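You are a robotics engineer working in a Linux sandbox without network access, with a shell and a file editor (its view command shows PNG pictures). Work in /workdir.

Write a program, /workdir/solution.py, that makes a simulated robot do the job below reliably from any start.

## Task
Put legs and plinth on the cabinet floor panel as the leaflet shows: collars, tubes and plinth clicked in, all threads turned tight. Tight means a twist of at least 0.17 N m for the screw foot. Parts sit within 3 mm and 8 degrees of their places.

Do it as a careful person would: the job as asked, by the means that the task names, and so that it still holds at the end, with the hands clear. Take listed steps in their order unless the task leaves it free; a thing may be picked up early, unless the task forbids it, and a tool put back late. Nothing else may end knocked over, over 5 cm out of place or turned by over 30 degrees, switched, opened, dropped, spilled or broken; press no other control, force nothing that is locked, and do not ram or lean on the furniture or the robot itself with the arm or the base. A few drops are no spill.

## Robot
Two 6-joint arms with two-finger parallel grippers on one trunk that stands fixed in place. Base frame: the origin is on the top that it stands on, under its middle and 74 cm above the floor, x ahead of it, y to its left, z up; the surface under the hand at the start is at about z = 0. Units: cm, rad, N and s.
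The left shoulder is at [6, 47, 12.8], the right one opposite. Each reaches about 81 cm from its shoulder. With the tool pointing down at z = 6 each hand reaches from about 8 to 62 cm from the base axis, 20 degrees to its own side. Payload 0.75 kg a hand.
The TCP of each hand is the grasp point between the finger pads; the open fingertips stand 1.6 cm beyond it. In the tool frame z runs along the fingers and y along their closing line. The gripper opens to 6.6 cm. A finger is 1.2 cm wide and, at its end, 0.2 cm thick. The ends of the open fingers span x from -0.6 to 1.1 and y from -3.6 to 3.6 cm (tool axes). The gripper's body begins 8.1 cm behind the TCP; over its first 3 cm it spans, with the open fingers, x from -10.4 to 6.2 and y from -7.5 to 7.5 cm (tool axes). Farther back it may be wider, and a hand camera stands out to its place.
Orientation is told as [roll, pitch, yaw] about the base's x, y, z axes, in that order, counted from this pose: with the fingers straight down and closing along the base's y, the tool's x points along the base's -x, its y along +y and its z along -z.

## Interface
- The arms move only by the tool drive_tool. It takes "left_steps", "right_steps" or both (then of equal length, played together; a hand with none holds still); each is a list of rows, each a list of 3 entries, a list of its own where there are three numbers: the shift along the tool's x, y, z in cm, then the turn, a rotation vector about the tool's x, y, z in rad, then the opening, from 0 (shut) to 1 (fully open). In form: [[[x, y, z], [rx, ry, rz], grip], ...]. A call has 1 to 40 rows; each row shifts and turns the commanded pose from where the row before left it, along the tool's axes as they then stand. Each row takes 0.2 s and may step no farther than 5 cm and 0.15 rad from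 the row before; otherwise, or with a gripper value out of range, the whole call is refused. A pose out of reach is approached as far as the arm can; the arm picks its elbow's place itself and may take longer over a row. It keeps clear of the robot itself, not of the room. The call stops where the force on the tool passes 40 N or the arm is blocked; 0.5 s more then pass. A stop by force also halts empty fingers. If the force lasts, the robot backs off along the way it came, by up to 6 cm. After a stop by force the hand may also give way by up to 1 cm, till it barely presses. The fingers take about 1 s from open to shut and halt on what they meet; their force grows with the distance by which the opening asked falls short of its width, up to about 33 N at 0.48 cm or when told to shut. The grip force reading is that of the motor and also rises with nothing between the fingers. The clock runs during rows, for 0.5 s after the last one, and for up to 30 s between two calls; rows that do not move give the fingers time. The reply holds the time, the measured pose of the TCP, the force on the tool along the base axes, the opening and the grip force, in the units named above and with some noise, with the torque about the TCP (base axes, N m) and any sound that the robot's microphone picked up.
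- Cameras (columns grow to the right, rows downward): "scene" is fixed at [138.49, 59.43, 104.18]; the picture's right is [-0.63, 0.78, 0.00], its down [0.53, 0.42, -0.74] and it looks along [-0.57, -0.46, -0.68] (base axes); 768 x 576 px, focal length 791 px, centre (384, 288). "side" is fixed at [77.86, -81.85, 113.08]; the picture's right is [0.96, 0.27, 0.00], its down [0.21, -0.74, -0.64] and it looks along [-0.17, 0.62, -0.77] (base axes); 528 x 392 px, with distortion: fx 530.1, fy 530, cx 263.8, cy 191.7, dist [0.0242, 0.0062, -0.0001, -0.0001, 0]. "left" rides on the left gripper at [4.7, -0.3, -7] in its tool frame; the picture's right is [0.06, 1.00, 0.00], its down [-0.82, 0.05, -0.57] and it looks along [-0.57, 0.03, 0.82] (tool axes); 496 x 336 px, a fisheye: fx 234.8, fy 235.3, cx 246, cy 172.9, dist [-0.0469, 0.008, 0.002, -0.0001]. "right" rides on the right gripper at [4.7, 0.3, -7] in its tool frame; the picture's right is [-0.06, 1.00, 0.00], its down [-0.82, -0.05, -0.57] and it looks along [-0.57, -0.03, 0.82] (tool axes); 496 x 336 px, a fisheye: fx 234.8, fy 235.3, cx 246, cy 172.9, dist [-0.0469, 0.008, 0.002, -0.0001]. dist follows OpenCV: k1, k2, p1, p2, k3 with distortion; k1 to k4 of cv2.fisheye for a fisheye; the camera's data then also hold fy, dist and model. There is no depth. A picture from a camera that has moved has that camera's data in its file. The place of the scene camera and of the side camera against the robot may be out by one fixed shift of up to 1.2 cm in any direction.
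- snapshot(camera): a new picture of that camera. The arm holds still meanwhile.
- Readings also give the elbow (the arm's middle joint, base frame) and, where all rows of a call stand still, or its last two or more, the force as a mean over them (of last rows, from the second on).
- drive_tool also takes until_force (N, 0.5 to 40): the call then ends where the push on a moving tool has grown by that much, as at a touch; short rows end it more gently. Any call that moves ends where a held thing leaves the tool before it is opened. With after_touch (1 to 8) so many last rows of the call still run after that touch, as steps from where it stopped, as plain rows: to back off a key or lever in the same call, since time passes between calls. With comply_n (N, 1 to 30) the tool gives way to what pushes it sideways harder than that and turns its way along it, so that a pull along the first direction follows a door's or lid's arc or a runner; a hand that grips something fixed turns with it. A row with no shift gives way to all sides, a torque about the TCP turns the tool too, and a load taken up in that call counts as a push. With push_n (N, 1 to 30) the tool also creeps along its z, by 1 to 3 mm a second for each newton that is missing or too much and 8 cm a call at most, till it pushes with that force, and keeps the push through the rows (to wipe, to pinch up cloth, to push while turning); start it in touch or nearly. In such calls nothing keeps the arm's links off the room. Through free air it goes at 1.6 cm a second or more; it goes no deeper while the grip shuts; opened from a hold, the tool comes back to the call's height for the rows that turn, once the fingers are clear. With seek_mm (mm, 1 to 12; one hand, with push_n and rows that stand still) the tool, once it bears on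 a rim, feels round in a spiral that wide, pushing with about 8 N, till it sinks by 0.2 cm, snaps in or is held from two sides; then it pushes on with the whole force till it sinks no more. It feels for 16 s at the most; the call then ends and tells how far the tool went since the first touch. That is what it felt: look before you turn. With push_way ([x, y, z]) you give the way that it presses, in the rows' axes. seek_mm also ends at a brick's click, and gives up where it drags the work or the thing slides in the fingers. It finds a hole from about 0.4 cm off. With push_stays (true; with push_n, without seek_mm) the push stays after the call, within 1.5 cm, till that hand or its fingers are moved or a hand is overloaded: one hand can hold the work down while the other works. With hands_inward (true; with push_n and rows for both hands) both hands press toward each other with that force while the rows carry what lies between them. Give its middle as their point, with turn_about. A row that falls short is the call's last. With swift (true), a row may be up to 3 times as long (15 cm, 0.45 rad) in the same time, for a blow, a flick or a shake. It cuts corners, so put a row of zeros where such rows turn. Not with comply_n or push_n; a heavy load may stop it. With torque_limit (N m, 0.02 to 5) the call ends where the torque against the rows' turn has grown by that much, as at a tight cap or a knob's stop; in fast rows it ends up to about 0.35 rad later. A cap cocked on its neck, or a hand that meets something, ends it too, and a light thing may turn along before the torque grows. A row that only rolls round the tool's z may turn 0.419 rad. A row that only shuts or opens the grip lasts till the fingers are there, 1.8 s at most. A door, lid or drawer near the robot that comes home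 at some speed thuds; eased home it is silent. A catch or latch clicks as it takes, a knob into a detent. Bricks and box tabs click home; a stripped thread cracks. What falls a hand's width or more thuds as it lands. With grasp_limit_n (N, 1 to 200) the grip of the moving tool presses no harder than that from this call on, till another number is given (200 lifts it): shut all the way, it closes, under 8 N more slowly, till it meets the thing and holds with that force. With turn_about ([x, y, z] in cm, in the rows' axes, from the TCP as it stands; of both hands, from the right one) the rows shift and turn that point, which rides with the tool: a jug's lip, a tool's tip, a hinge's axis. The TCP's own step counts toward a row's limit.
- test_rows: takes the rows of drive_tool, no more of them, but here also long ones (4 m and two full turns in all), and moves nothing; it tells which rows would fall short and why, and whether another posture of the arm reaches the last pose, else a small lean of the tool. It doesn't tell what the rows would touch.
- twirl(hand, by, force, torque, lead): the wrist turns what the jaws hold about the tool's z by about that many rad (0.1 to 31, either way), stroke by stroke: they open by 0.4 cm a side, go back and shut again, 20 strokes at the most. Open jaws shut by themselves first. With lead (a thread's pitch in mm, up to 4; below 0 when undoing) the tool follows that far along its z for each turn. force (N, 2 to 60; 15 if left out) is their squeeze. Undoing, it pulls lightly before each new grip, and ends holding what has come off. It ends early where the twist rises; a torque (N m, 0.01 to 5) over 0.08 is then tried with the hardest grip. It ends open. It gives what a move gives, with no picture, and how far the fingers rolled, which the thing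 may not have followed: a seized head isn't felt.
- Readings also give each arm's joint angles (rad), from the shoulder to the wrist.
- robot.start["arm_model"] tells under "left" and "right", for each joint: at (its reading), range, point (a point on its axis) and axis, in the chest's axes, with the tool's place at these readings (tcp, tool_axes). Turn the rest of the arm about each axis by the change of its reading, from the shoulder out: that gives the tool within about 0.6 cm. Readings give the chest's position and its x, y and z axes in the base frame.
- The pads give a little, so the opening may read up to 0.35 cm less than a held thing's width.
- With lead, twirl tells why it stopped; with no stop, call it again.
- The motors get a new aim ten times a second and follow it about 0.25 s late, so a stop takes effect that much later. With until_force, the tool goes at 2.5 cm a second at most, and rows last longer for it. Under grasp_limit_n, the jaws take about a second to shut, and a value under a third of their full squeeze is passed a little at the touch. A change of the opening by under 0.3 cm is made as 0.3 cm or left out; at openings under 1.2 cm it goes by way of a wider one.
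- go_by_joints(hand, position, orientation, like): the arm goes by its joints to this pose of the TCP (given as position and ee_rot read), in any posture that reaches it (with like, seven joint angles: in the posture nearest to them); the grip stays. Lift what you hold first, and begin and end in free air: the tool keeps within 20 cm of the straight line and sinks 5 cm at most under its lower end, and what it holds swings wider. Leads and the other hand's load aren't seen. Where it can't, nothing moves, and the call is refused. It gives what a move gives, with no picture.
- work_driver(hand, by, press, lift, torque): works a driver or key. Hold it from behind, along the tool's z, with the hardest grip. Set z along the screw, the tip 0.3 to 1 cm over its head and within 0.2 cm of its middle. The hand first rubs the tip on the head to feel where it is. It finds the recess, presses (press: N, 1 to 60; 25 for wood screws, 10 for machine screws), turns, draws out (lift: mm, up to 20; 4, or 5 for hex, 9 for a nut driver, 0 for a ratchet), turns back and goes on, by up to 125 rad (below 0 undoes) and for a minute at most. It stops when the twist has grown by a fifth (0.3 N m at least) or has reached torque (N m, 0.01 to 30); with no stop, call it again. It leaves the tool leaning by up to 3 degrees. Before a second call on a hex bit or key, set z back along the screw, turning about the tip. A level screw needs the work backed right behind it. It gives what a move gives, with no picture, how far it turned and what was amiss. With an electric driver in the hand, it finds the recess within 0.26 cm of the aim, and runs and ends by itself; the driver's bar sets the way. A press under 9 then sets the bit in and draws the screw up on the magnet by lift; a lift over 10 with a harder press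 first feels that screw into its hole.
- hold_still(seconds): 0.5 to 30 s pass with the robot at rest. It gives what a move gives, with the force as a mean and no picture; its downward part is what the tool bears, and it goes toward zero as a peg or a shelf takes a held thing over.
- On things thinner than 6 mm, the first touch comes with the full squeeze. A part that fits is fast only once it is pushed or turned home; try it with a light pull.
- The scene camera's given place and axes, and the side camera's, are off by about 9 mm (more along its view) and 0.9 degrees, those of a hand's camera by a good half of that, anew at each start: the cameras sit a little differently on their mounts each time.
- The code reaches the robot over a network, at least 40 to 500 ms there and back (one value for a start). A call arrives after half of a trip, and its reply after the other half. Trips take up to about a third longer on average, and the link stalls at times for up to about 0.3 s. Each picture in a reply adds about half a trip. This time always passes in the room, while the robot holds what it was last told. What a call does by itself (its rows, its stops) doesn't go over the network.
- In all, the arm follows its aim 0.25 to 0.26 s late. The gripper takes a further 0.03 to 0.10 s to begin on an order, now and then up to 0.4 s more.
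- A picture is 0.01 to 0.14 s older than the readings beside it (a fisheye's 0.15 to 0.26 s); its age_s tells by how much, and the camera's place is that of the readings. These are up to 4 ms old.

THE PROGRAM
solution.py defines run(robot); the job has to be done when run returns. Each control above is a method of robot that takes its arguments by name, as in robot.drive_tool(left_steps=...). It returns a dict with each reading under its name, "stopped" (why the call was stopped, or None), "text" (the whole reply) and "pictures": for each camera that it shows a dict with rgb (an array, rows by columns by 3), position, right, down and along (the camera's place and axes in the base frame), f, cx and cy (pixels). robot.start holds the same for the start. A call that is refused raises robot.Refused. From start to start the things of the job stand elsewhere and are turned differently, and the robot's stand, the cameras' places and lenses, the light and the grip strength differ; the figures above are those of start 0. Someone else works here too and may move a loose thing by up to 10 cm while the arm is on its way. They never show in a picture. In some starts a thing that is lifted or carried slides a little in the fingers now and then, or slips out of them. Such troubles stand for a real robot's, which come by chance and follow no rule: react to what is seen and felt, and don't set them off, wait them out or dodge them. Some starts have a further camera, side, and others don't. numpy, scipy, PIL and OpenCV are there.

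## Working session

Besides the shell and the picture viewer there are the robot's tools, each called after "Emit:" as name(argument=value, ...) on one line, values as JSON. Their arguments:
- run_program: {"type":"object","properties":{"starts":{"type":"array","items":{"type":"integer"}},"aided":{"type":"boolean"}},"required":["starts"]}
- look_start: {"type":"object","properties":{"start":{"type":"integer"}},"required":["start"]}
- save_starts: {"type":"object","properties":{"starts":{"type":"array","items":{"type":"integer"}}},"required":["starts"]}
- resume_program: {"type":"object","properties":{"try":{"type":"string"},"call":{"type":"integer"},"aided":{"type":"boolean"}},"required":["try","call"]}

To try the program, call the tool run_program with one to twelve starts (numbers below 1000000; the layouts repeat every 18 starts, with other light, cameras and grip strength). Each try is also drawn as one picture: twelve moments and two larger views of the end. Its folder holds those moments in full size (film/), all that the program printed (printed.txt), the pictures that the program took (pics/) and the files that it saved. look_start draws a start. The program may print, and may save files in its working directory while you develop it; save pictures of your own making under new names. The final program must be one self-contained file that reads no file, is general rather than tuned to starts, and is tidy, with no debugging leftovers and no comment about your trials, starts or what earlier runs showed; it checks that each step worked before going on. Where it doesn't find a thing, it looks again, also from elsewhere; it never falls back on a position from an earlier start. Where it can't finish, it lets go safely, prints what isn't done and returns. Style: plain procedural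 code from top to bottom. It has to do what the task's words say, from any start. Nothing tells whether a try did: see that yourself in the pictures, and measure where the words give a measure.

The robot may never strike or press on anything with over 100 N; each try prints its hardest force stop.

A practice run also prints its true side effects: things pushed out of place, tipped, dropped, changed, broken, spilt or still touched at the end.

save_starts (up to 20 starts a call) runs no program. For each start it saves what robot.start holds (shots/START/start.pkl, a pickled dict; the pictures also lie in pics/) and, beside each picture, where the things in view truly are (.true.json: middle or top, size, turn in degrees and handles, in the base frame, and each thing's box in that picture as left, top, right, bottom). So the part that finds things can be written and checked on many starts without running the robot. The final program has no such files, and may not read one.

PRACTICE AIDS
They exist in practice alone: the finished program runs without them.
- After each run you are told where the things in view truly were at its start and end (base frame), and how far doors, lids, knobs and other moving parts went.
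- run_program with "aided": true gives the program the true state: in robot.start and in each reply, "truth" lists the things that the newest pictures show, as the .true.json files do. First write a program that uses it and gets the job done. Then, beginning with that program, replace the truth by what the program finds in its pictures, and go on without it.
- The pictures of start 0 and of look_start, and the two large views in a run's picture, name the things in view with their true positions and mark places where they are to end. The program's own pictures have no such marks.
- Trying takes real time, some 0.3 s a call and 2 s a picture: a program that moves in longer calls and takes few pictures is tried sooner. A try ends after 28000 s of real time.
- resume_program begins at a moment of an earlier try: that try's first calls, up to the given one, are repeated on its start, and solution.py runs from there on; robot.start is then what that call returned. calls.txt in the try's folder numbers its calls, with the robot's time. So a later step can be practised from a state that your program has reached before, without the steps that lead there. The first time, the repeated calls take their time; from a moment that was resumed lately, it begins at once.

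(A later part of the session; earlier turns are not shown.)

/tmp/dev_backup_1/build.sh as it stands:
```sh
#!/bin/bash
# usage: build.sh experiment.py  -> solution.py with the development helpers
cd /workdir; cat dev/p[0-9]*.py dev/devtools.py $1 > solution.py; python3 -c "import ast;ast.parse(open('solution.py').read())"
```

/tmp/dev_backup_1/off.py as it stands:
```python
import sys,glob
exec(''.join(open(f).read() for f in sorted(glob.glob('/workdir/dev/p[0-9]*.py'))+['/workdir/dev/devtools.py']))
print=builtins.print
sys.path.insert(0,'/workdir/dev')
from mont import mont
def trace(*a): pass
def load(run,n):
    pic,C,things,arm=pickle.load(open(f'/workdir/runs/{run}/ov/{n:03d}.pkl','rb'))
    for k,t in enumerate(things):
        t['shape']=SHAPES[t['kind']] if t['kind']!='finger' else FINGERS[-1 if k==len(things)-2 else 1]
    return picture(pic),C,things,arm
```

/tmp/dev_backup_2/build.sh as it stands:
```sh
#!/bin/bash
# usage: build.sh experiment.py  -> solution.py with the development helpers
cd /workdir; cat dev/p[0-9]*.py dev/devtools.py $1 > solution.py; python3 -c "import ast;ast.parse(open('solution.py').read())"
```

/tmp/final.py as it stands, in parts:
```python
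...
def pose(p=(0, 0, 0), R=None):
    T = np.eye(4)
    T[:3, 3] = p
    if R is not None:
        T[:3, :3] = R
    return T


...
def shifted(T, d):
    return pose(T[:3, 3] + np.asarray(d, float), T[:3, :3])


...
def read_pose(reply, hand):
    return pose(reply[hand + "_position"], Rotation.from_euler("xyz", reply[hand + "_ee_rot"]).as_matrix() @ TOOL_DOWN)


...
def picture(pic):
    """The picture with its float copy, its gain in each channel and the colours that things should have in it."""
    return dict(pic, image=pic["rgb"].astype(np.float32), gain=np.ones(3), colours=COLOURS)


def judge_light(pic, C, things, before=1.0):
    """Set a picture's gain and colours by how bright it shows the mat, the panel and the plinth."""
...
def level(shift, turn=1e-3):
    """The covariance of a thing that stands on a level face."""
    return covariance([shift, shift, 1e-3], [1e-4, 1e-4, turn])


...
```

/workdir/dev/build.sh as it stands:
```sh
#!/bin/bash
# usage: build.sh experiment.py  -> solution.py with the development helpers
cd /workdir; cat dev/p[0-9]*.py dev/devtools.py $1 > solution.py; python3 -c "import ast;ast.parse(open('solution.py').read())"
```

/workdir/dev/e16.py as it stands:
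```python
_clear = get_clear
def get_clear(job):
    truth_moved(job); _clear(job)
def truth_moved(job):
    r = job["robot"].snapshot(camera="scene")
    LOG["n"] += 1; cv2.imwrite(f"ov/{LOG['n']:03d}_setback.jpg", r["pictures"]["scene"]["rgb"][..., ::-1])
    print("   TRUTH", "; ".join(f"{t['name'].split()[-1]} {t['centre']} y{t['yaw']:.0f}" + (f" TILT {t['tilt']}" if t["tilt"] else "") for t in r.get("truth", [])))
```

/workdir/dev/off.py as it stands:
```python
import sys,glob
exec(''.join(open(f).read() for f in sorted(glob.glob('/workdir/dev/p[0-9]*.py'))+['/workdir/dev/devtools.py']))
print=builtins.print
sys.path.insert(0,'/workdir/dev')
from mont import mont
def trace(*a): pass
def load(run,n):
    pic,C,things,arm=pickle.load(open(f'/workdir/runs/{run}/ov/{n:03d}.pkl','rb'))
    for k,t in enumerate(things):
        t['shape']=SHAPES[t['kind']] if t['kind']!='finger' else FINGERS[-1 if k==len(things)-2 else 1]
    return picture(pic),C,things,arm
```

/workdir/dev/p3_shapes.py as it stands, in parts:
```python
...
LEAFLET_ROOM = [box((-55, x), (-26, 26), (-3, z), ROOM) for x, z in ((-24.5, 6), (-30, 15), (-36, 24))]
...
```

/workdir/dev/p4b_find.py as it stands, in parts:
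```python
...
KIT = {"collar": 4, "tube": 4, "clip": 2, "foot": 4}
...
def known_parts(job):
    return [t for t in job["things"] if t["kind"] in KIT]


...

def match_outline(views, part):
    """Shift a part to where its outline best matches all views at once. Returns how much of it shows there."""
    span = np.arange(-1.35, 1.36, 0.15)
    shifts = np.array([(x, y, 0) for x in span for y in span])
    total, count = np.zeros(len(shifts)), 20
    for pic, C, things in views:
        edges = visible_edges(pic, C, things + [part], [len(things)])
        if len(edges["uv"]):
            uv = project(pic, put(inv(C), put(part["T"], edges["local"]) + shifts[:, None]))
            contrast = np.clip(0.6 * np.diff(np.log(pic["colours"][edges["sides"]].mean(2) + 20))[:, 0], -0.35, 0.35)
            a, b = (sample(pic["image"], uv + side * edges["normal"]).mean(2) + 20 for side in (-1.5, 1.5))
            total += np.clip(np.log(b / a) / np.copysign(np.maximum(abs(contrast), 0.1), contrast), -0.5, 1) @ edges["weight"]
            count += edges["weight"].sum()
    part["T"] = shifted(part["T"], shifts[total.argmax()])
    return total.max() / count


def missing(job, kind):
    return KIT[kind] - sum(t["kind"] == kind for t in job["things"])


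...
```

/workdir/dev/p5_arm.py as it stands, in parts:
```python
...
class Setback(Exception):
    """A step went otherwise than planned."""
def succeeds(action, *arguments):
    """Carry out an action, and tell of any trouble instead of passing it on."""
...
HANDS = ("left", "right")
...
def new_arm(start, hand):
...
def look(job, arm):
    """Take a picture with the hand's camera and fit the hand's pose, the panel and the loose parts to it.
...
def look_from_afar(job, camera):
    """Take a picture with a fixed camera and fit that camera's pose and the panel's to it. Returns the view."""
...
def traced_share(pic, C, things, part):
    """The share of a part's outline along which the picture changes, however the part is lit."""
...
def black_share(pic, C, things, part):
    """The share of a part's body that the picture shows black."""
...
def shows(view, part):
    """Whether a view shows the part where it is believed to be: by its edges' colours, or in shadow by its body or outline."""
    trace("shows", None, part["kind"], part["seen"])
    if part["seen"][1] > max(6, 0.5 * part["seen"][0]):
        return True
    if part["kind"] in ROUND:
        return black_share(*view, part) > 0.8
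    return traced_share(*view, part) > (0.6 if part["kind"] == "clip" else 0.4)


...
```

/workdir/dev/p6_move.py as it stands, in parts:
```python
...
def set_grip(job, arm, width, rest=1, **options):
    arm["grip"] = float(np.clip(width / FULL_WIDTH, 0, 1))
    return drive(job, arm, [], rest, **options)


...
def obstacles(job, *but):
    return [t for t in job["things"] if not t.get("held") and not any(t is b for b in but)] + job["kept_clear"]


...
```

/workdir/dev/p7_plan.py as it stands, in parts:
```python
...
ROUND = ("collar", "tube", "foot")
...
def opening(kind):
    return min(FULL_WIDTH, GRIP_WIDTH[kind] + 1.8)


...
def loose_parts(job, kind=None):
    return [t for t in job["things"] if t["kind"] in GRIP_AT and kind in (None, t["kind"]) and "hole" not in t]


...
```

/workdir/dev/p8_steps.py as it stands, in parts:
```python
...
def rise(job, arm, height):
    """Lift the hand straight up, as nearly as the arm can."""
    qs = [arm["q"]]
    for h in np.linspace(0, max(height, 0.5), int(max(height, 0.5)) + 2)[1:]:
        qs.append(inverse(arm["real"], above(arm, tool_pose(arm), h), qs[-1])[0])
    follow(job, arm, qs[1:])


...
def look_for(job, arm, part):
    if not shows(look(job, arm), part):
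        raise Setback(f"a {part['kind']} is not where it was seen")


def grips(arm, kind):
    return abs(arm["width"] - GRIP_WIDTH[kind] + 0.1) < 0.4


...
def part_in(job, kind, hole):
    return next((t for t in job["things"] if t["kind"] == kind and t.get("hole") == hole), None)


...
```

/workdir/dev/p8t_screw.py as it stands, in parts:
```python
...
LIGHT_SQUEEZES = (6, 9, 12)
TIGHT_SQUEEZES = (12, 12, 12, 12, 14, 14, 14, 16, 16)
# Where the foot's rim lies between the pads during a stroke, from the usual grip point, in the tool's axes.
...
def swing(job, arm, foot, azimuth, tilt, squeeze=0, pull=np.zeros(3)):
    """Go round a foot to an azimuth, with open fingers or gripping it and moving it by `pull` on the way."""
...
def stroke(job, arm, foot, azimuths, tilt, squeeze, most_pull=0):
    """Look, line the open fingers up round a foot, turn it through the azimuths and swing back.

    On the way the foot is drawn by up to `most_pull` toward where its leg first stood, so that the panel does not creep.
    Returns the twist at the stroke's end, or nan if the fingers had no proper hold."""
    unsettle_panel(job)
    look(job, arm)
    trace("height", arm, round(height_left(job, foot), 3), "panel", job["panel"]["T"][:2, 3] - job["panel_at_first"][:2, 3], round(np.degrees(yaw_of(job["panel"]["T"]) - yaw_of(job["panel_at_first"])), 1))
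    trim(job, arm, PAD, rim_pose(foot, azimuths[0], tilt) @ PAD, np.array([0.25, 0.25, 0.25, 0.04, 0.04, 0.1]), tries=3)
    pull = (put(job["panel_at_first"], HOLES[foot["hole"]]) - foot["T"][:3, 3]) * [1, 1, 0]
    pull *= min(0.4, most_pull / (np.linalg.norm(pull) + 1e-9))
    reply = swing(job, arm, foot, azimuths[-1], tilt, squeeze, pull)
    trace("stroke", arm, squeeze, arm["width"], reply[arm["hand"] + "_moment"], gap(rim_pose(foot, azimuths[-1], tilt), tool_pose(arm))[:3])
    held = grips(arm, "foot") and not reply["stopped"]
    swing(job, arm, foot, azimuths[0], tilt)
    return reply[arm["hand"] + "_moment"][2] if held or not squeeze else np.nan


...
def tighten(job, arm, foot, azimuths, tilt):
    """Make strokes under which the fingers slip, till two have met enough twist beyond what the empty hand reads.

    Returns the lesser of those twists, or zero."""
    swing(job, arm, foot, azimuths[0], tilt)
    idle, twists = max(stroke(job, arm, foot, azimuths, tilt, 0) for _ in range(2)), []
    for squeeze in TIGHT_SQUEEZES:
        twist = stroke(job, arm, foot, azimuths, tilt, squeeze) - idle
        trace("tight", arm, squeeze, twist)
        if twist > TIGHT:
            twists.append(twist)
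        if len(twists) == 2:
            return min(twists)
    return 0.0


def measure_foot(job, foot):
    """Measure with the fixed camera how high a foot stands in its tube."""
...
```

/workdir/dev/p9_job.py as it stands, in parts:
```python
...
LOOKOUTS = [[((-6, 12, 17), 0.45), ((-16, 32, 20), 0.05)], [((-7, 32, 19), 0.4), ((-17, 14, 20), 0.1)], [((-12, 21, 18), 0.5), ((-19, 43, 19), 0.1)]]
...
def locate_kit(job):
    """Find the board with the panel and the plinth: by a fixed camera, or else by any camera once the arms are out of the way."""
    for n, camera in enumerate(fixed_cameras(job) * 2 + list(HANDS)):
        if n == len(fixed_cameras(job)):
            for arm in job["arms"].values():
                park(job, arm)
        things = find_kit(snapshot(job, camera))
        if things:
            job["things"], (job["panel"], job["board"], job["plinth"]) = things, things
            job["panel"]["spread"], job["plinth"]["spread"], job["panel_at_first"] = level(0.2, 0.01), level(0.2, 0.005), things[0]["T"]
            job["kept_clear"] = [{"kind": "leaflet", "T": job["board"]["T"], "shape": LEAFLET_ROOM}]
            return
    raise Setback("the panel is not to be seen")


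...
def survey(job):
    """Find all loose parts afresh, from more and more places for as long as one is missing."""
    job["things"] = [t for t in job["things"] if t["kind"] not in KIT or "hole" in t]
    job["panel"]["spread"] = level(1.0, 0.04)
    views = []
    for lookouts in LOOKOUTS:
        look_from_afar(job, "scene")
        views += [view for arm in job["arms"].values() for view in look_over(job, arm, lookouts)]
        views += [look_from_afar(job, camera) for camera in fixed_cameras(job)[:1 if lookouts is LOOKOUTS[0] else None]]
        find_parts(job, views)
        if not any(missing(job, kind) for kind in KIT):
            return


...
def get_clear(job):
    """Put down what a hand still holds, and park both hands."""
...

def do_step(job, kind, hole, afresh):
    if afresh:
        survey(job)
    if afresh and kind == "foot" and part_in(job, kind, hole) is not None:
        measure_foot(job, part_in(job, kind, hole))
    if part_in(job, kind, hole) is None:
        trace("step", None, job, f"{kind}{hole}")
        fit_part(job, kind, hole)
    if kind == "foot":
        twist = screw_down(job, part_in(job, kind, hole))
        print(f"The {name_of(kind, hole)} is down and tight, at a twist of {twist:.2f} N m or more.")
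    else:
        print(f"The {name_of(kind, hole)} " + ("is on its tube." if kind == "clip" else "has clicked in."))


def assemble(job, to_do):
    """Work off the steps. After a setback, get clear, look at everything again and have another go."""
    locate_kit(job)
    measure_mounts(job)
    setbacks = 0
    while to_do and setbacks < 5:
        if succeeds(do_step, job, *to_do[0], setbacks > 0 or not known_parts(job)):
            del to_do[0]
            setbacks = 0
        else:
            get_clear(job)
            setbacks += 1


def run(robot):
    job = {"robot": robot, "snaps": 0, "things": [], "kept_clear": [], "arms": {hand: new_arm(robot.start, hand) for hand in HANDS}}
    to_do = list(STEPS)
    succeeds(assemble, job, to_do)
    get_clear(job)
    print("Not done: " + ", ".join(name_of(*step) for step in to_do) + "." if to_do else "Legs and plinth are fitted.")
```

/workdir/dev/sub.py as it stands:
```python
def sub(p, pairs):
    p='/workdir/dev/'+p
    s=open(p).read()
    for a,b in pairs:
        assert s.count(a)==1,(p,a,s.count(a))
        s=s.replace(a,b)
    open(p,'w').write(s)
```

```bash
cd /workdir/dev; python3 - <<'E'
from sub import sub
sub('p5_arm.py',[('''    if part["seen"][1] > max(6, 0.5 * part["seen"][0]):
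        return True
    if part["kind"] in ROUND:
        return black_share(*view, part) > 0.8
    return traced_share(*view, part) > (0.6 if part["kind"] == "clip" else 0.4)
''','''    return (part["seen"][1] > max(6, 0.5 * part["seen"][0]) or part["kind"] in ROUND and black_share(*view, part) > 0.8
            or traced_share(*view, part) > (0.4 if part["kind"] == "plinth" else 0.6))
''')])
sub('p8_steps.py',[('''    if not shows(look(job, arm), part):
        raise Setback(f"a {part['kind']} is not where it was seen")
''','''    """Look, and make sure that a part is still there; unless the step keeps failing, also its neighbours that are in plain view."""
    view = look(job, arm)
    neighbours = [t for t in loose_parts(job) if t is not part and t["kind"] in KIT and t["seen"][0] > 25 and job["setbacks"] < 2]
    for t in [part] + neighbours:
        if not shows(view, t):
            raise Setback(f"a {t['kind']} is not where it was seen")
''')])
sub('p4b_find.py',[('''def match_outline(views, part):
    """Shift a part to where its outline best matches all views at once. Returns how much of it shows there."""
    span = np.arange(-1.35, 1.36, 0.15)
''','''def match_outline(views, part, reach=1.35):
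    """Shift a part to where its outline best matches all views at once. Returns how much of it shows there."""
    span = np.arange(-reach, reach + 0.01, 0.15)
'''),('''def missing(job, kind):''','''def find_again(job, view, big):
    """Move the panel, with all that sits in it, or the plinth to where a view shows it, if that is clearly elsewhere."""
    pic, C, things = view
    riders = [t for t in things if t is big or big is job["panel"] and "hole" in t]
    views = [(pic, C, [t for t in things if not any(t is rider for rider in riders)])]
    far = dict(big)
    gain = match_outline(views, far, 10.5) - match_outline(views, dict(big))
    shift = (far["T"] - big["T"])[:3, 3]
    trace("again?", None, big["kind"], round(gain, 3), shift)
    if gain > 0.05:
        for t in riders:
            t["T"] = shifted(t["T"], shift)


def missing(job, kind):''')])
sub('p9_job.py',[('''    job["panel"]["spread"] = level(1.0, 0.04)
    views = []
    for lookouts in LOOKOUTS:
''','''    view = look_from_afar(job, "scene")
    for big in (job["panel"], job["plinth"]):
        find_again(job, view, big)
    job["panel"]["spread"] = level(1.0, 0.04)
    views = []
    for lookouts in LOOKOUTS:
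'''),
('''    setbacks = 0
    while to_do and setbacks < 5:
        if succeeds(do_step, job, *to_do[0], setbacks > 0 or not known_parts(job)):
            del to_do[0]
            setbacks = 0
        else:
            get_clear(job)
            setbacks += 1
''','''    while to_do and job["setbacks"] < 5:
        if succeeds(do_step, job, *to_do[0], job["setbacks"] > 0 or not known_parts(job)):
            del to_do[0]
            job["setbacks"] = 0
        else:
            get_clear(job)
            job["setbacks"] += 1
'''),
('''    job = {"robot": robot, "snaps": 0, "things": [], "kept_clear": [], "arms": {hand: new_arm(robot.start, hand) for hand in HANDS}}
''','''    job = {"robot": robot, "snaps": 0, "setbacks": 0, "things": [], "kept_clear": [],
           "arms": {hand: new_arm(robot.start, hand) for hand in HANDS}}
''')])
E
cat > t27.py <<'E'
from off import *
import re,time
rnd=np.random.default_rng(int(sys.argv[1]))
def trace(w,arm,*a):
    if w=='again?': LAST.append(a)
for d in sorted(glob.glob('/workdir/runs/031_*'))[int(sys.argv[1])::2]:
    run=d.split('/')[-1]
    ns=[int(f[-7:-4]) for f in sorted(glob.glob(d+'/ov/*.pkl'))]
    looks=[int(m[1]) for l in open(d+'/log.txt') for m in [re.match(r'  look #(\d+)',l)] if m]
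    sc=[]
    for n in looks:
        pic,C,things,arm=load(run,n)
        if arm is None and pic['rgb'].shape[1]==768 and not any(t.get('held') for t in things): sc.append(n)
    for n in (sc[0],sc[-1]):
      line=f'{run[-4:]} {n:3d}'
      for which in (None,0,2):
        pic,C,things,arm=load(run,n)
        things=[t for t in things if t['kind'] not in KIT or 'hole' in t]
        job={'things':things,'panel':things[0],'board':things[1],'plinth':things[2]}
        true=[t['T'].copy() for t in things]
        if which is not None:
            a=rnd.uniform(0,6.28) if which==0 else rnd.choice([1.57,-1.57]); r=rnd.uniform(2,10); dd=np.array([r*np.cos(a),r*np.sin(a),0])
            for k,t in enumerate(things):
                if k==which or which==0 and 'hole' in t: t['T']=shifted(t['T'],dd)
        snapshot=lambda job,cam:picture(pic)
        LAST=[]; t0=time.time()
        job['panel']['spread']=level(0.2,0.01)
        view=look_from_afar(job,'scene')
        for big in (job['panel'],job['plinth']): find_again(job,view,big)
        job['panel']['spread']=level(1,.04); look_from_afar(job,'scene')
        line+=f" | {0 if which is None else r:4.1f} gain {LAST[0][1]:.2f} {LAST[1][1]:.2f} err {np.linalg.norm((things[0]['T']-true[0])[:3,3]):.2f} {np.linalg.norm((things[2]['T']-true[2])[:3,3]):.2f}"
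      print(line,f'{time.time()-t0:.1f}s',flush=True)
E
(python3 t27.py 0 > /tmp/o0 & python3 t27.py 1 > /tmp/o1; wait); cat /tmp/o0 /tmp/o1
```

```text
Traceback (most recent call last):
  File "/workdir/dev/t27.py", line 28, in <module>
    view=look_from_afar(job,'scene')
  File "<string>", line 838, in look_from_afar
  File "<string>", line 1959, in snapshot
KeyError: 'robot'
Traceback (most recent call last):
  File "/workdir/dev/t27.py", line 28, in <module>
    view=look_from_afar(job,'scene')
  File "<string>", line 838, in look_from_afar
  File "<string>", line 1959, in snapshot
KeyError: 'robot'
```

```bash
cd /workdir/dev; sed -i 's/^        snapshot=lambda/        off.snapshot=lambda/; s/^import re,time/import re,time,off/; s/^for d in sorted/off.trace=trace\nfor d in sorted/' t27.py; (python3 t27.py 0 > /tmp/o0 & python3 t27.py 1 > /tmp/o1; wait); cat /tmp/o0 /tmp/o1
```

```text
2016   1 |  0.0 gain 0.00 0.00 err 0.00 0.00 |  4.2 gain 0.76 0.00 err 0.00 0.00 |  2.1 gain 0.00 0.13 err 0.12 0.40 2.5s
2016 260 |  0.0 gain 0.00 0.00 err 0.01 0.00 |  9.3 gain 0.40 0.00 err 0.01 0.00 |  6.9 gain 0.00 0.29 err 0.10 0.24 3.5s
2021   1 |  0.0 gain 0.00 0.00 err 0.00 0.00 |  6.3 gain 0.44 0.00 err 0.00 0.00 |  8.5 gain 0.00 0.23 err 0.01 0.02 3.1s
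2021 246 |  0.0 gain 0.00 0.00 err 0.00 0.00 |  8.9 gain 0.38 0.00 err 0.00 0.00 |  2.3 gain 0.00 0.12 err 0.02 0.13 4.0s
2023   1 |  0.0 gain 0.00 0.00 err 0.00 0.00 |  3.4 gain 0.50 0.00 err 0.00 0.00 |  6.3 gain 0.00 0.15 err 0.11 0.15 3.3s
2023 130 |  0.0 gain 0.00 0.00 err 0.01 0.00 |  5.4 gain 0.40 0.00 err 0.01 0.00 |  2.2 gain 0.00 0.09 err 0.01 0.13 3.9s
2026   1 |  0.0 gain 0.00 0.00 err 0.00 0.00 |  7.4 gain 0.73 0.00 err 0.00 0.00 |  6.9 gain 0.00 0.24 err 0.01 0.13 2.5s
2026 242 |  0.0 gain 0.00 0.00 err 0.00 0.00 | 10.0 gain 0.43 0.00 err 0.00 0.00 |  9.8 gain 0.00 0.31 err 0.10 0.17 5.2s
2028   1 |  0.0 gain 0.00 0.00 err 0.00 0.00 |  7.2 gain 0.64 0.00 err 0.00 0.00 |  5.1 gain 0.00 0.18 err 0.11 0.15 3.3s
2028 240 |  0.0 gain 0.00 0.00 err 0.00 0.00 |  7.8 gain 0.29 0.00 err 0.01 0.00 |  6.2 gain 0.00 0.21 err 0.11 0.39 3.4s
2032   1 |  0.0 gain 0.00 0.00 err 0.00 0.00 |  5.9 gain 0.66 0.00 err 0.00 0.00 |  9.5 gain 0.00 0.16 err 0.25 0.31 2.5s
2032 238 |  0.0 gain 0.00 0.00 err 0.02 0.00 |  6.6 gain 0.43 0.00 err 0.02 0.00 |  4.6 gain 0.00 0.25 err 0.07 0.08 4.6s
2018   1 |  0.0 gain 0.00 0.00 err 0.00 0.00 |  9.6 gain 0.44 0.00 err 0.00 0.00 |  9.6 gain 0.00 0.31 err 0.09 0.20 2.8s
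2018 293 |  0.0 gain 0.00 0.00 err 0.00 0.00 |  5.4 gain 0.50 0.00 err 0.00 0.00 |  8.6 gain 0.00 0.26 err 0.05 0.17 4.9s
2022   1 |  0.0 gain 0.00 0.00 err 0.00 0.00 |  6.4 gain 0.72 0.00 err 0.00 0.00 |  8.0 gain 0.00 0.17 err 0.09 0.16 3.7s
2022 257 |  0.0 gain 0.00 0.00 err 0.00 0.00 |  4.6 gain 0.00 0.46 err 0.06 4.36 |  8.3 gain 0.00 0.32 err 0.08 0.28 3.8s
2025   1 |  0.0 gain 0.00 0.00 err 0.00 0.00 |  5.6 gain 0.73 0.00 err 0.00 0.00 |  5.2 gain 0.00 0.04 err 0.01 5.22 2.8s
2025 250 |  0.0 gain 0.00 0.00 err 0.00 0.00 |  4.1 gain 0.17 0.02 err 0.01 0.00 |  8.0 gain 0.00 0.12 err 0.16 0.17 3.8s
2027   1 |  0.0 gain 0.00 0.00 err 0.00 0.00 |  5.9 gain 0.47 0.00 err 0.00 0.00 |  9.7 gain 0.00 0.33 err 0.01 0.09 2.7s
2027 261 |  0.0 gain 0.00 0.00 err 0.00 0.00 |  6.3 gain 0.22 0.00 err 0.00 0.00 |  4.2 gain 0.00 0.20 err 0.05 0.20 4.5s
2029   1 |  0.0 gain 0.00 0.00 err 0.00 0.00 |  9.8 gain 0.77 0.00 err 0.00 0.00 |  2.9 gain 0.00 0.03 err 0.01 2.93 2.5s
2029 244 |  0.0 gain 0.00 0.00 err 0.01 0.00 |  8.2 gain 0.30 0.00 err 0.01 0.00 |  6.9 gain 0.00 0.12 err 0.02 0.15 3.3s
2033   1 |  0.0 gain 0.00 0.00 err 0.00 0.00 |  2.3 gain 0.41 0.00 err 0.01 0.00 |  5.7 gain 0.00 0.14 err 0.27 0.30 1.9s
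2033 288 |  0.0 gain 0.00 0.00 err 0.10 0.00 |  7.1 gain 0.44 0.00 err 0.06 0.00 |  8.8 gain 0.00 0.20 err 0.06 0.12 4.4s
```

```bash
cd /workdir/dev; python3 - <<'E'
from sub import sub
sub('p4b_find.py',[('''def find_again(job, view, big):
    """Move the panel, with all that sits in it, or the plinth to where a view shows it, if that is clearly elsewhere."""
    pic, C, things = view
    riders = [t for t in things if t is big or big is job["panel"] and "hole" in t]
    views = [(pic, C, [t for t in things if not any(t is rider for rider in riders)])]
    far = dict(big)
''','''def find_again(job, big):
    """Move the panel, with all that sits in it, or the plinth to where the scene camera shows it, if that is elsewhere."""
    pic, far = snapshot(job, "scene"), dict(big)
    judge_light(pic, job["scene"], job["things"])
    riders = [t for t in job["things"] if t is big or big is job["panel"] and "hole" in t]
    views = [(pic, job["scene"], obstacles(job, *riders, *job["kept_clear"]))]
'''),('gain > 0.05','gain > 0.025')])
sub('p6_move.py',[('''    return [t for t in job["things"] if not t.get("held") and not any(t is b for b in but)] + job["kept_clear"]
''','''    return [t for t in job["things"] + job["kept_clear"] if not t.get("held") and not any(t is b for b in but)]
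''')])
sub('p9_job.py',[('''    view = look_from_afar(job, "scene")
    for big in (job["panel"], job["plinth"]):
        find_again(job, view, big)
''',''),
('''"shape": LEAFLET_ROOM}]
''','''"shape": LEAFLET_ROOM}]
            job["scene"] = look_from_afar(job, "scene")[1]
'''),
('''def do_step(job, kind, hole, afresh):
    if afresh:
        survey(job)
    if afresh and kind == "foot" and part_in(job, kind, hole) is not None:
        measure_foot(job, part_in(job, kind, hole))
''','''def do_step(job, kind, hole):
    if job["setbacks"]:
        find_again(job, job["panel"])
        find_again(job, job["plinth"])
    if job["setbacks"] or not known_parts(job):
        survey(job)
    if kind == "foot" and part_in(job, kind, hole) is not None:
        measure_foot(job, part_in(job, kind, hole))
'''),
('''*to_do[0], job["setbacks"] > 0 or not known_parts(job)):''','''*to_do[0]):''')])
sub('p8t_screw.py',[('''    Returns the twist at the stroke's end, or nan if the fingers had no proper hold."""''',
'''    Returns the twist at the stroke's end as the last joint bears it, or nan if the fingers had no proper hold."""'''),
('''    held = grips(arm, "foot") and not reply["stopped"]
    swing(job, arm, foot, azimuths[0], tilt)
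    return reply[arm["hand"] + "_moment"][2] if held or not squeeze else np.nan
''','''    held, axis = grips(arm, "foot") and not reply["stopped"], read_pose(reply, arm["hand"])[:3, 2]
    swing(job, arm, foot, azimuths[0], tilt)
    return reply[arm["hand"] + "_moment"] @ axis / axis[2] if held or not squeeze else np.nan
'''),
('''max(stroke(job, arm, foot, azimuths, tilt, 0) for _ in range(2)), []''','''np.mean([stroke(job, arm, foot, azimuths, tilt, 0) for _ in range(2)]), []'''),
('TIGHT_SQUEEZES = (12, 12, 12, 12, 14, 14, 14, 16, 16)','TIGHT_SQUEEZES = (13, 13, 13, 14, 14, 15, 15, 16, 16)')])
E
python3 - <<'E'
s=open('/workdir/dev/t27.py').read()
s=s.replace("""        view=look_from_afar(job,'scene')
        for big in (job['panel'],job['plinth']): find_again(job,view,big)""","""        job['scene']=load(run,sc[0])[1]; job['kept_clear']=[]
        for big in (job['panel'],job['plinth']): find_again(job,big)""")
open('/workdir/dev/t27.py','w').write(s)
E
(python3 t27.py 0 > /tmp/o0 & python3 t27.py 1 > /tmp/o1; wait); cat /tmp/o0 /tmp/o1
```

```text
2016   1 |  0.0 gain 0.00 0.00 err 0.00 0.00 |  4.2 gain 0.75 0.00 err 0.00 0.00 |  2.1 gain 0.00 0.13 err 0.11 0.40 2.3s
2016 260 |  0.0 gain 0.00 0.00 err 0.01 0.00 |  9.3 gain 0.41 0.00 err 0.01 0.00 |  6.9 gain 0.00 0.27 err 0.05 0.20 2.6s
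2021   1 |  0.0 gain 0.00 0.00 err 0.00 0.00 |  6.3 gain 0.44 0.00 err 0.00 0.00 |  8.5 gain 0.00 0.23 err 0.01 0.02 2.5s
2021 246 |  0.0 gain 0.00 0.00 err 0.00 0.00 |  8.9 gain 0.37 0.00 err 0.00 0.00 |  2.3 gain 0.00 0.12 err 0.02 0.20 3.7s
2023   1 |  0.0 gain 0.00 0.00 err 0.00 0.00 |  3.4 gain 0.51 0.00 err 0.00 0.00 |  6.3 gain 0.00 0.15 err 0.10 0.15 3.1s
2023 130 |  0.0 gain 0.00 0.00 err 0.01 0.00 |  5.4 gain 0.41 0.00 err 0.01 0.00 |  2.2 gain 0.00 0.11 err 0.11 0.20 3.3s
2026   1 |  0.0 gain 0.00 0.00 err 0.00 0.00 |  7.4 gain 0.73 0.00 err 0.00 0.00 |  6.9 gain 0.00 0.24 err 0.01 0.13 3.0s
2026 242 |  0.0 gain 0.00 0.00 err 0.00 0.00 | 10.0 gain 0.46 0.00 err 0.00 0.00 |  9.8 gain 0.00 0.31 err 0.01 0.25 3.4s
2028   1 |  0.0 gain 0.00 0.00 err 0.00 0.00 |  7.2 gain 0.63 0.00 err 0.00 0.00 |  5.1 gain 0.00 0.18 err 0.12 0.22 2.4s
2028 240 |  0.0 gain 0.00 0.00 err 0.00 0.00 |  7.8 gain 0.32 0.00 err 0.01 0.00 |  6.2 gain 0.00 0.21 err 0.19 0.47 2.7s
2032   1 |  0.0 gain 0.00 0.00 err 0.00 0.00 |  5.9 gain 0.66 0.00 err 0.00 0.00 |  9.5 gain 0.00 0.19 err 0.25 0.31 2.1s
2032 238 |  0.0 gain 0.00 0.00 err 0.02 0.00 |  6.6 gain 0.42 0.00 err 0.02 0.00 |  4.6 gain 0.00 0.25 err 0.07 0.08 2.5s
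2018   1 |  0.0 gain 0.00 0.00 err 0.00 0.00 |  9.6 gain 0.44 0.00 err 0.00 0.00 |  9.6 gain 0.00 0.32 err 0.09 0.20 2.4s
2018 293 |  0.0 gain 0.00 0.00 err 0.00 0.00 |  5.4 gain 0.50 0.00 err 0.00 0.00 |  8.6 gain 0.00 0.26 err 0.01 0.32 3.1s
2022   1 |  0.0 gain 0.00 0.00 err 0.00 0.00 |  6.4 gain 0.72 0.00 err 0.00 0.00 |  8.0 gain 0.00 0.17 err 0.09 0.16 2.9s
2022 257 |  0.0 gain 0.00 0.00 err 0.00 0.00 |  4.6 gain 0.43 0.00 err 0.01 0.00 |  8.3 gain 0.00 0.31 err 0.01 0.09 3.1s
2025   1 |  0.0 gain 0.00 0.00 err 0.00 0.00 |  5.6 gain 0.72 0.00 err 0.00 0.00 |  5.2 gain 0.00 0.03 err 0.01 0.18 2.7s
2025 250 |  0.0 gain 0.00 0.00 err 0.00 0.00 |  4.1 gain 0.16 0.00 err 0.01 0.00 |  8.0 gain 0.00 0.08 err 0.16 0.17 3.3s
2027   1 |  0.0 gain 0.00 0.00 err 0.00 0.00 |  5.9 gain 0.47 0.00 err 0.00 0.00 |  9.7 gain 0.00 0.33 err 0.01 0.06 2.9s
2027 261 |  0.0 gain 0.00 0.00 err 0.00 0.00 |  6.3 gain 0.23 0.00 err 0.00 0.00 |  4.2 gain 0.00 0.20 err 0.01 0.33 3.1s
2029   1 |  0.0 gain 0.00 0.00 err 0.00 0.00 |  9.8 gain 0.77 0.00 err 0.00 0.00 |  2.9 gain 0.00 0.03 err 0.02 0.08 2.4s
2029 244 |  0.0 gain 0.00 0.00 err 0.01 0.00 |  8.2 gain 0.30 0.00 err 0.01 0.00 |  6.9 gain 0.00 0.13 err 0.29 0.31 2.4s
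2033   1 |  0.0 gain 0.00 0.00 err 0.00 0.00 |  2.3 gain 0.51 0.00 err 0.00 0.00 |  5.7 gain 0.00 0.14 err 0.27 0.30 1.8s
2033 288 |  0.0 gain 0.00 0.00 err 0.10 0.00 |  7.1 gain 0.43 0.00 err 0.06 0.00 |  8.8 gain 0.00 0.20 err 0.14 0.20 2.7s
```

```bash
cd /workdir; python3 - <<'E'
import re,glob,numpy as np
for f in sorted(glob.glob('runs/025*/log.txt')+glob.glob('runs/031*/log.txt')):
    out=[];kind=None;first=False
    for l in open(f):
        m=re.match(r'  took (\w+)',l)
        if m: kind=m[1];first=True
        m=re.match(r'  refit #(\d+).*change \[(.*?)\] \[(.*?)\]',l)
        if m and first:
            first=False
            d=np.array(m[2].split(),float);a=np.array(m[3].split(),float)
            out.append(f"{kind[0] if kind!='clip' else 'k'}{int(round(10*np.linalg.norm(d)))}/{np.linalg.norm(a):.0f}")
    print(f[14:-8],' '.join(out))
E
grep -h "leaves\|slip\|left the" runs/*/log.txt runs/*/printed.txt | cut -c1-200 | sort | uniq -c | sort -rn | head
```

```text
1000 c1/0 c1/0 t1/0 c1/0 c2/1 t1/0 c0/1 t1/1 c1/0 t3/2 t2/0 t2/1 t3/2 t3/2 t1/0 k1/1 k2/1 k1/1 f1/1 f2/2 f4/3 f1/1 f2/1 f1/1 p0/0
1004 c1/1 c1/0 t1/1 c1/1 c1/0 t1/1 c1/0 t2/0 c0/0 t3/2 t1/0 t2/2 t2/2 t1/0 t2/1 k1/1 k1/1 k1/2 f4/3 f2/2 f3/3 f1/1 f1/1 f1/1 p0/0
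1005 c1/1 c1/0 t1/0 c2/0 c0/0 t1/0 c1/0 t1/1 c1/1 t2/1 t2/1 t2/0 t3/2 t1/1 t2/1 k1/2 k1/1 k1/1 f3/2 f4/3 f1/1 f5/4 f2/1 f1/1 p1/1
1009 c2/1 c1/0 t2/1 c1/0 c1/0 t1/1 c1/0 t1/1 c1/0 t3/1 t2/1 t3/1 t3/2 t1/0 t1/0 k1/1 k2/0 k1/1 f2/1 f3/3 f3/2 f1/1 f1/1 f0/0 p0/0
1011 c2/0 c1/0 t2/0 c1/0 c3/1 t1/0 c1/0 t2/0 c1/0 t3/2 t1/0 t2/1 t2/2 t2/2 t2/1 k1/0 k1/1 k1/1 f3/2 f4/2 f3/2 f4/2 f1/2 f1/0 p0/0
1012 c0/1 c1/0 t2/2 c1/0 c2/0 t1/0 c1/0 t2/3 c2/0 t4/1 t3/1 t3/2 t5/2 t3/2 t0/0 k1/0 k1/1 k2/1 f3/2 f4/2 f3/2 f1/1 f1/1 f2/0 p1/0
1015 c2/1 c1/0 t1/0 c1/0 c2/0 t2/1 c1/0 t1/2 c1/0 t3/1 t3/1 t4/3 t2/2 t3/2 t1/1 k2/1 k3/1 k1/1 f2/1 f3/2 f4/3 f3/1 f5/2 f1/0 p0/0
1016 c3/3 c1/0 t3/2 c2/1 c0/0 t1/1 c1/0 t1/1 c1/0 t3/1 t1/0 t4/2 t3/2 t1/1 t1/0 k1/1 k1/1 k0/1 f1/1 f2/2 f3/2 f2/1 f1/1 f1/0 p0/0
2016 c1/0 c2/1 t1/1 c1/1 c1/0 t2/1 c1/0 t1/2 c1/0 t3/3 t1/1 t5/2 t3/2 t2/1 t1/0 k1/1 k2/2 k1/1 f2/1 f4/2 f2/2 f2/2 f3/1 f1/0 p1/2
2018 c1/0 c2/0 t4/3 c1/0 c3/0 t2/1 c1/0 t1/1 c1/0 t3/1 t2/0 t2/1 t3/2 t3/2 t1/1 k2/1 k0/1 k1/1 f2/1 f1/2 f2/1 f2/2 f2/1 f1/0 p0/0
2021 c1/1 c1/1 t1/1 c2/0 c1/1 t2/1 c2/1 t2/2 c1/0 t3/1 t1/1 t3/2 t4/2 t2/2 t2/2 k2/0 k1/0 k1/1 f4/3 f4/3 f2/2 f1/1 f0/1 f1/1 p1/1
2022 c1/1 c1/0 t2/0 c2/0 c1/0 t2/1 c1/0 t2/0 c1/1 t3/2 t1/1 t2/1 t3/2 t1/2 t2/1 k0/1 k7/1 k1/2 f2/2 f2/2 f3/2 f5/3 f0/2 f1/0 p2/2
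2023 c1/0 c2/0 t1/0 c1/1 c1/0 t1/0 c1/0 t1/1 c1/0 t3/2 t2/1 t3/1 t3/2 t2/1 t2/2
2025 c1/0 c1/0 t1/0 c1/0 c1/1 c1/1 t1/2 c1/0 t2/3 t1/1 t3/2 t3/2 t2/1 t0/0 k2/0 k1/1 k0/1 f1/1 f3/2 f3/3 f2/1 f2/2 f1/1 p0/0
2026 c1/1 c2/0 t1/1 c2/1 c1/0 t1/1 c1/0 t2/0 c1/0 t3/2 t2/1 t2/0 t2/1 t1/1 t2/1 k1/3 k3/1 k1/1 f2/2 f3/2 f2/1 f5/4 f1/1 f1/0 p1/0
2027 c0/1 c2/0 t1/2 c2/1 c2/0 t1/1 c2/0 t1/2 c1/1 t3/2 t3/1 t3/0 t3/2 t3/1 t2/1 k2/0 k2/0 k1/4 f1/1 f2/2 f2/1 f4/3 f2/1 f1/0 p0/0
2028 c2/0 c1/1 t1/1 c3/3 c2/1 t1/1 c2/0 c3/0 t3/2 t1/0 t3/1 t3/2 t3/1 t2/1 k1/3 k2/1 k1/2 f2/2 f6/2 f4/2 f2/1 f2/1 f1/0 p0/0
2029 c3/2 c2/1 t2/1 c3/3 c2/0 t1/1 c1/0 t2/3 c1/0 t3/1 t1/1 t4/2 t3/2 t2/2 t2/1 k2/1 k3/1 k2/1 f2/2 f2/1 f3/2 f3/2 f1/1 f1/0 p2/2
2032 c1/0 c1/0 t2/1 c2/1 c1/0 t1/1 c2/2 t1/2 c1/0 t3/1 t2/2 t4/3 t4/2 t1/1 t3/2 k2/0 k2/1 k1/2 f2/1 f3/3 f1/1 f3/1 f4/2 f1/1 p1/1
2033 c1/1 c1/0 t2/0 c1/0 c1/0 t1/1 c2/0 t1/1 c1/0 t5/2 t2/3 t1/0 t3/2 t2/2 t3/1 k1/1 k1/1 k0/2 f1/1 f2/2 f2/2 f3/3 f3/2 f1/0 p1/0
      1   drive t 925.8 [63.76 -8.46 12.  ] F [9.5, 3.7, 1.0] w 4.77 stopped in row 18 (right hand): the held thing left the tool; the commanded pose is now th []
      1   drive t 867.4 [64.1  -7.59 12.44] F [-24.6, -11.7, 0.2] w 4.78 stopped in row 19 (right hand): the held thing left the tool; the commanded pose is now th []
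      1   drive t 509.3 [56.37 -9.12 13.42] F [-1.2, -0.6, -0.6] w 0.0 stopped in row 23 (right hand): the held thing left the tool; the commanded pose is now the measured one ['stopped in row 23 (right hand)
      1   drive t 337.8 [ 43.12 -20.31  12.66] F [5.3, 4.2, 3.1] w 0.0 stopped in row 6 (right hand): the held thing left the tool; the commanded pose is now the []
      1   drive t 212.8 [ 68.   -27.08  12.  ] F [18.7, 2.1, 4.4] w 3.0 stopped in row 9 (right hand): the held thing left the tool; the commanded pose is now the measured one ['stopped in row 9 (right hand):
      1   drive t 1587.2 [62.94 17.67 13.15] F [12.7, -3.3, 4.5] w 4.55 stopped in row 40 (left hand): the held thing left the tool; the commanded pose is now the []
      1   drive t 1115.7 [65.13 -8.1   7.89] F [17.0, 12.8, -3.0] w 4.02 stopped in row 13 (right hand): the held thing left the tool; the commanded pose is now th []
```

```bash
cd /workdir; grep -H "left the tool" runs/*/log.txt | cut -c1-110; for f in $(grep -l "w 0.0 stopped.*left the tool" runs/*/log.txt); do echo == $f; grep -B7 -A6 "w 0.0 stopped.*left the tool" $f | cut -c1-330; done
```

```text
runs/022_start13/log.txt:  drive t 867.4 [64.1  -7.59 12.44] F [-24.6, -11.7, 0.2] w 4.78 stopped in row 19 (r
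runs/022_start13/log.txt:  drive t 1587.2 [62.94 17.67 13.15] F [12.7, -3.3, 4.5] w 4.55 stopped in row 40 (le
runs/022_start5/log.txt:  drive t 925.8 [63.76 -8.46 12.  ] F [9.5, 3.7, 1.0] w 4.77 stopped in row 18 (right 
runs/025_start1009/log.txt:  drive t 1115.7 [65.13 -8.1   7.89] F [17.0, 12.8, -3.0] w 4.02 stopped in row 13 
```

```bash
cd /workdir; grep -H "left the tool" runs/*/printed.txt | cut -c1-140; for f in $(grep -l "w 0.0 stopped.*left the tool" runs/*/printed.txt); do echo == $f; grep -B9 -A6 "w 0.0 stopped.*left the tool" $f | cut -c1-300; done
```

```text
runs/014_start12/printed.txt:  drive t 212.8 [ 68.   -27.08  12.  ] F [18.7, 2.1, 4.4] w 3.0 stopped in row 9 (right hand): the held thing l
runs/015_start12/printed.txt:  drive t 509.3 [56.37 -9.12 13.42] F [-1.2, -0.6, -0.6] w 0.0 stopped in row 23 (right hand): the held thing l
runs/018_start2/printed.txt:  drive t 337.8 [ 43.12 -20.31  12.66] F [5.3, 4.2, 3.1] w 0.0 stopped in row 6 (right hand): the held thing lef
== runs/015_start12/printed.txt
16 lim 16 15.3 w 5.04 turned 0.0 at [55.9, -8.0, 10.6] est [56.12 -8.11  8.61] e0 [0.19 0.13 0.23] e1 [ 0.34 -0.07  0.19] aim-q [ 1. 19. -0.] M [0.26, -0.06, 0.61] F [-15.3, -18.6, -0.8]
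  look #18 t=469.5 seen [285. 232.] change [ 0.02  0.01 -0.01] [-0. -0.  0.]
   panel [59.49  5.46] -0.001
17 lim 22 19.7 w 5.04 turned 0.0 at [55.8, -8.1, 10.6] est [56.02 -8.13  8.6 ] e0 [-0.02  0.18  0.15] e1 [ 0.27 -0.05  0.18] aim-q [ 6. 16.  1.] M [0.31, -0.09, 0.65] F [-10.0, -12.0, 0.5]
  look #19 t=485.0 seen [285. 236.] change [ 0.02 -0.   -0.01] [-0. -0.  0.]
   panel [59.43  5.42] -0.005
18 lim 30 32.4 w 4.61 turned 4.0 at [54.4, -8.1, 10.6] est [55.91 -8.13  8.59] e0 [0.03 0.17 0.2 ] e1 [-0.04  0.19  0.17] aim-q [ 9. 12.  9.] M [0.33, -0.35, 0.95] F [-15.9, -21.6, 0.0]
  look #20 t=501.0 seen [286.  51.] change [0.01 0.   0.  ] [ 0. -0.  0.]
   panel [58.79  5.3 ] -0.022
  drive t 509.3 [56.37 -9.12 13.42] F [-1.2, -0.6, -0.6] w 0.0 stopped in row 23 (right hand): the held thing left the tool; the commanded pose is now the measured one ['stopped in row 23 (right hand): the held thing left the tool; the commanded pose is now the measured one']
19 lim 33 32.5 w 0.0 turned 26.0 at [53.1, -8.7, 10.6] est [55.91 -8.13  8.57] e0 [ 0.64 -0.59  0.19] e1 [-0.74  1.02 -0.6 ] aim-q [0. 0. 0.] M [0.13, -0.06, 0.11] F [-1.2, -0.6, -0.6]
== runs/018_start2/printed.txt
  drive t 302.8 [64.81 -8.31  5.43] F [1.2, -0.5, 15.5] w 4.18  ['heard: snap']
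  pressed 1 [ 0.02 -0.02  0.04] [0.68, 0.36, 14.77]
CHECKPOINT before_collar0 t 309.7
CARRY t=308.5 right tube [ 43.34 -20.45   0.9 ] -> [ 60.2  -24.25   0.9 ] {'cost': 0.09, 'tilt': 0.3, 'from': 0.65, 'to': 0.52}
  look #42 t=327.8 seen [454. 415.] change [-0.02  0.02  0.04] [-0. -0. -0.]
  look #43 t=330.5 seen [442. 381.] change [-0.01  0.03 -0.02] [-0.  0. -0.]
  look #44 t=333.1 seen [380. 333.] change [-0.01 -0.01 -0.03] [0. 0. 0.]
    trim [-0.02 -0.09 -0.19] [-0.1  0.4 -0.2]
  took tube 3.28 [72. 58.] [ 2.21 -0.16  7.05]
  drive t 337.8 [ 43.12 -20.31  12.66] F [5.3, 4.2, 3.1] w 0.0 stopped in row 6 (right hand): the held thing left the tool; the commanded pose is now the []
SETBACK the right hand has no proper hold of a tube
   recover: width 0.0 at [ 60.34 -23.9   11.66]
   MOVED tube [ 60.44 -24.01   8.35] [43.0, -20.2, 5.0] yaw 83.0 tilt 0
CHECKPOINT before_collar0 t 350.2
CARRY t=348.7 right collar [ 51.14 -20.51   0.9 ] -> [55.76 -8.08  1.7 ] {'cost': 1.51, 'tilt': 0.6, 'from': 1.7, 'to': 0.65}
  look #45 t=354.9 seen [463. 368.] change [ 0.04  0.01 -0.03] [0.  0.1 0.1]
```

```bash
cd /workdir/dev; python3 - <<'E'
from sub import sub
sub('p8t_screw.py',[('TIGHT_SQUEEZES = (13, 13, 13, 14, 14, 15, 15, 16, 16)','TIGHT_SQUEEZES = (14, 14, 14, 14, 15, 15, 16, 16, 16)')])
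E
cat e16.py > e17.py; cat >> e17.py <<'E'
FAULT = {"n": {}}
_take, _lift, _run, _fit_part = take, lift_clear, run, fit_part
def take(job, carry):
    kind = carry["part"]["kind"]; n = FAULT["n"][kind] = FAULT["n"].get(kind, 0) + 1
    FAULT["drop"] = {0: {("collar", 2): 0.8}, 1: {("clip", 1): 1.5, ("plinth", 1): 0.8, ("foot", 2): 0.5}, 2: {("tube", 6): 5}}[FAULT["mode"]].get((kind, n))
    if FAULT["mode"] == 0 and (kind, n) == ("plinth", 1):
        print("FAULT plinth shifted"); job["plinth"]["T"] = job["plinth"]["T"] @ pose([0, -4, 0])
    _take(job, carry)
    if FAULT["mode"] == 0 and (kind, n) == ("tube", 6):
        print("FAULT panel shifted")
        for t in job["things"]:
            if t is job["panel"] or "hole" in t: t["T"] = shifted(t["T"], [-3, 3, 0])
def lift_clear(job, arm):
    h, FAULT["drop"] = FAULT.get("drop"), None
    if h and arm["held"] is not None:
        print("FAULT drop", arm["held"]["kind"], h)
        rise(job, arm, h); set_grip(job, arm, opening(arm["held"]["kind"])); rise(job, arm, 7); set_grip(job, arm, 0)
    else:
        _lift(job, arm)
def run(robot):
    FAULT["mode"] = int(round(robot.start["left_position"][0] * 100)) % 3
    print("MODE", FAULT["mode"]); _run(robot)
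E
./build.sh dev/e17.py; cd ..; ls shots | tr '\n' ' '; python3 - <<'E'
import pickle,glob
for f in sorted(glob.glob('/workdir/shots/*/start.pkl')):
    s=pickle.load(open(f,'rb')); print(f.split('/')[-2], int(round(s['left_position'][0]*100))%3, end='; ')
E
```

```text
0 1 10 100 11 12 123456 13 14 15 16 17 18 19 2 20 21 213 22 23 27182 3 31337 4 41 4321 5 55555 58 6 7 700001 77 8 812345 9 900017 999 0 0; 1 2; 10 0; 100 0; 11 1; 12 0; 123456 1; 13 0; 14 0; 15 1; 16 1; 17 2; 18 0; 19 1; 2 0; 20 2; 21 2; 213 0; 22 0; 23 1; 27182 0; 3 1; 31337 2; 4 0; 41 0; 4321 0; 5 1; 55555 2; 58 2; 6 1; 7 2; 700001 2; 77 2; 8 1; 812345 0; 9 1; 900017 1; 999 0; 
```

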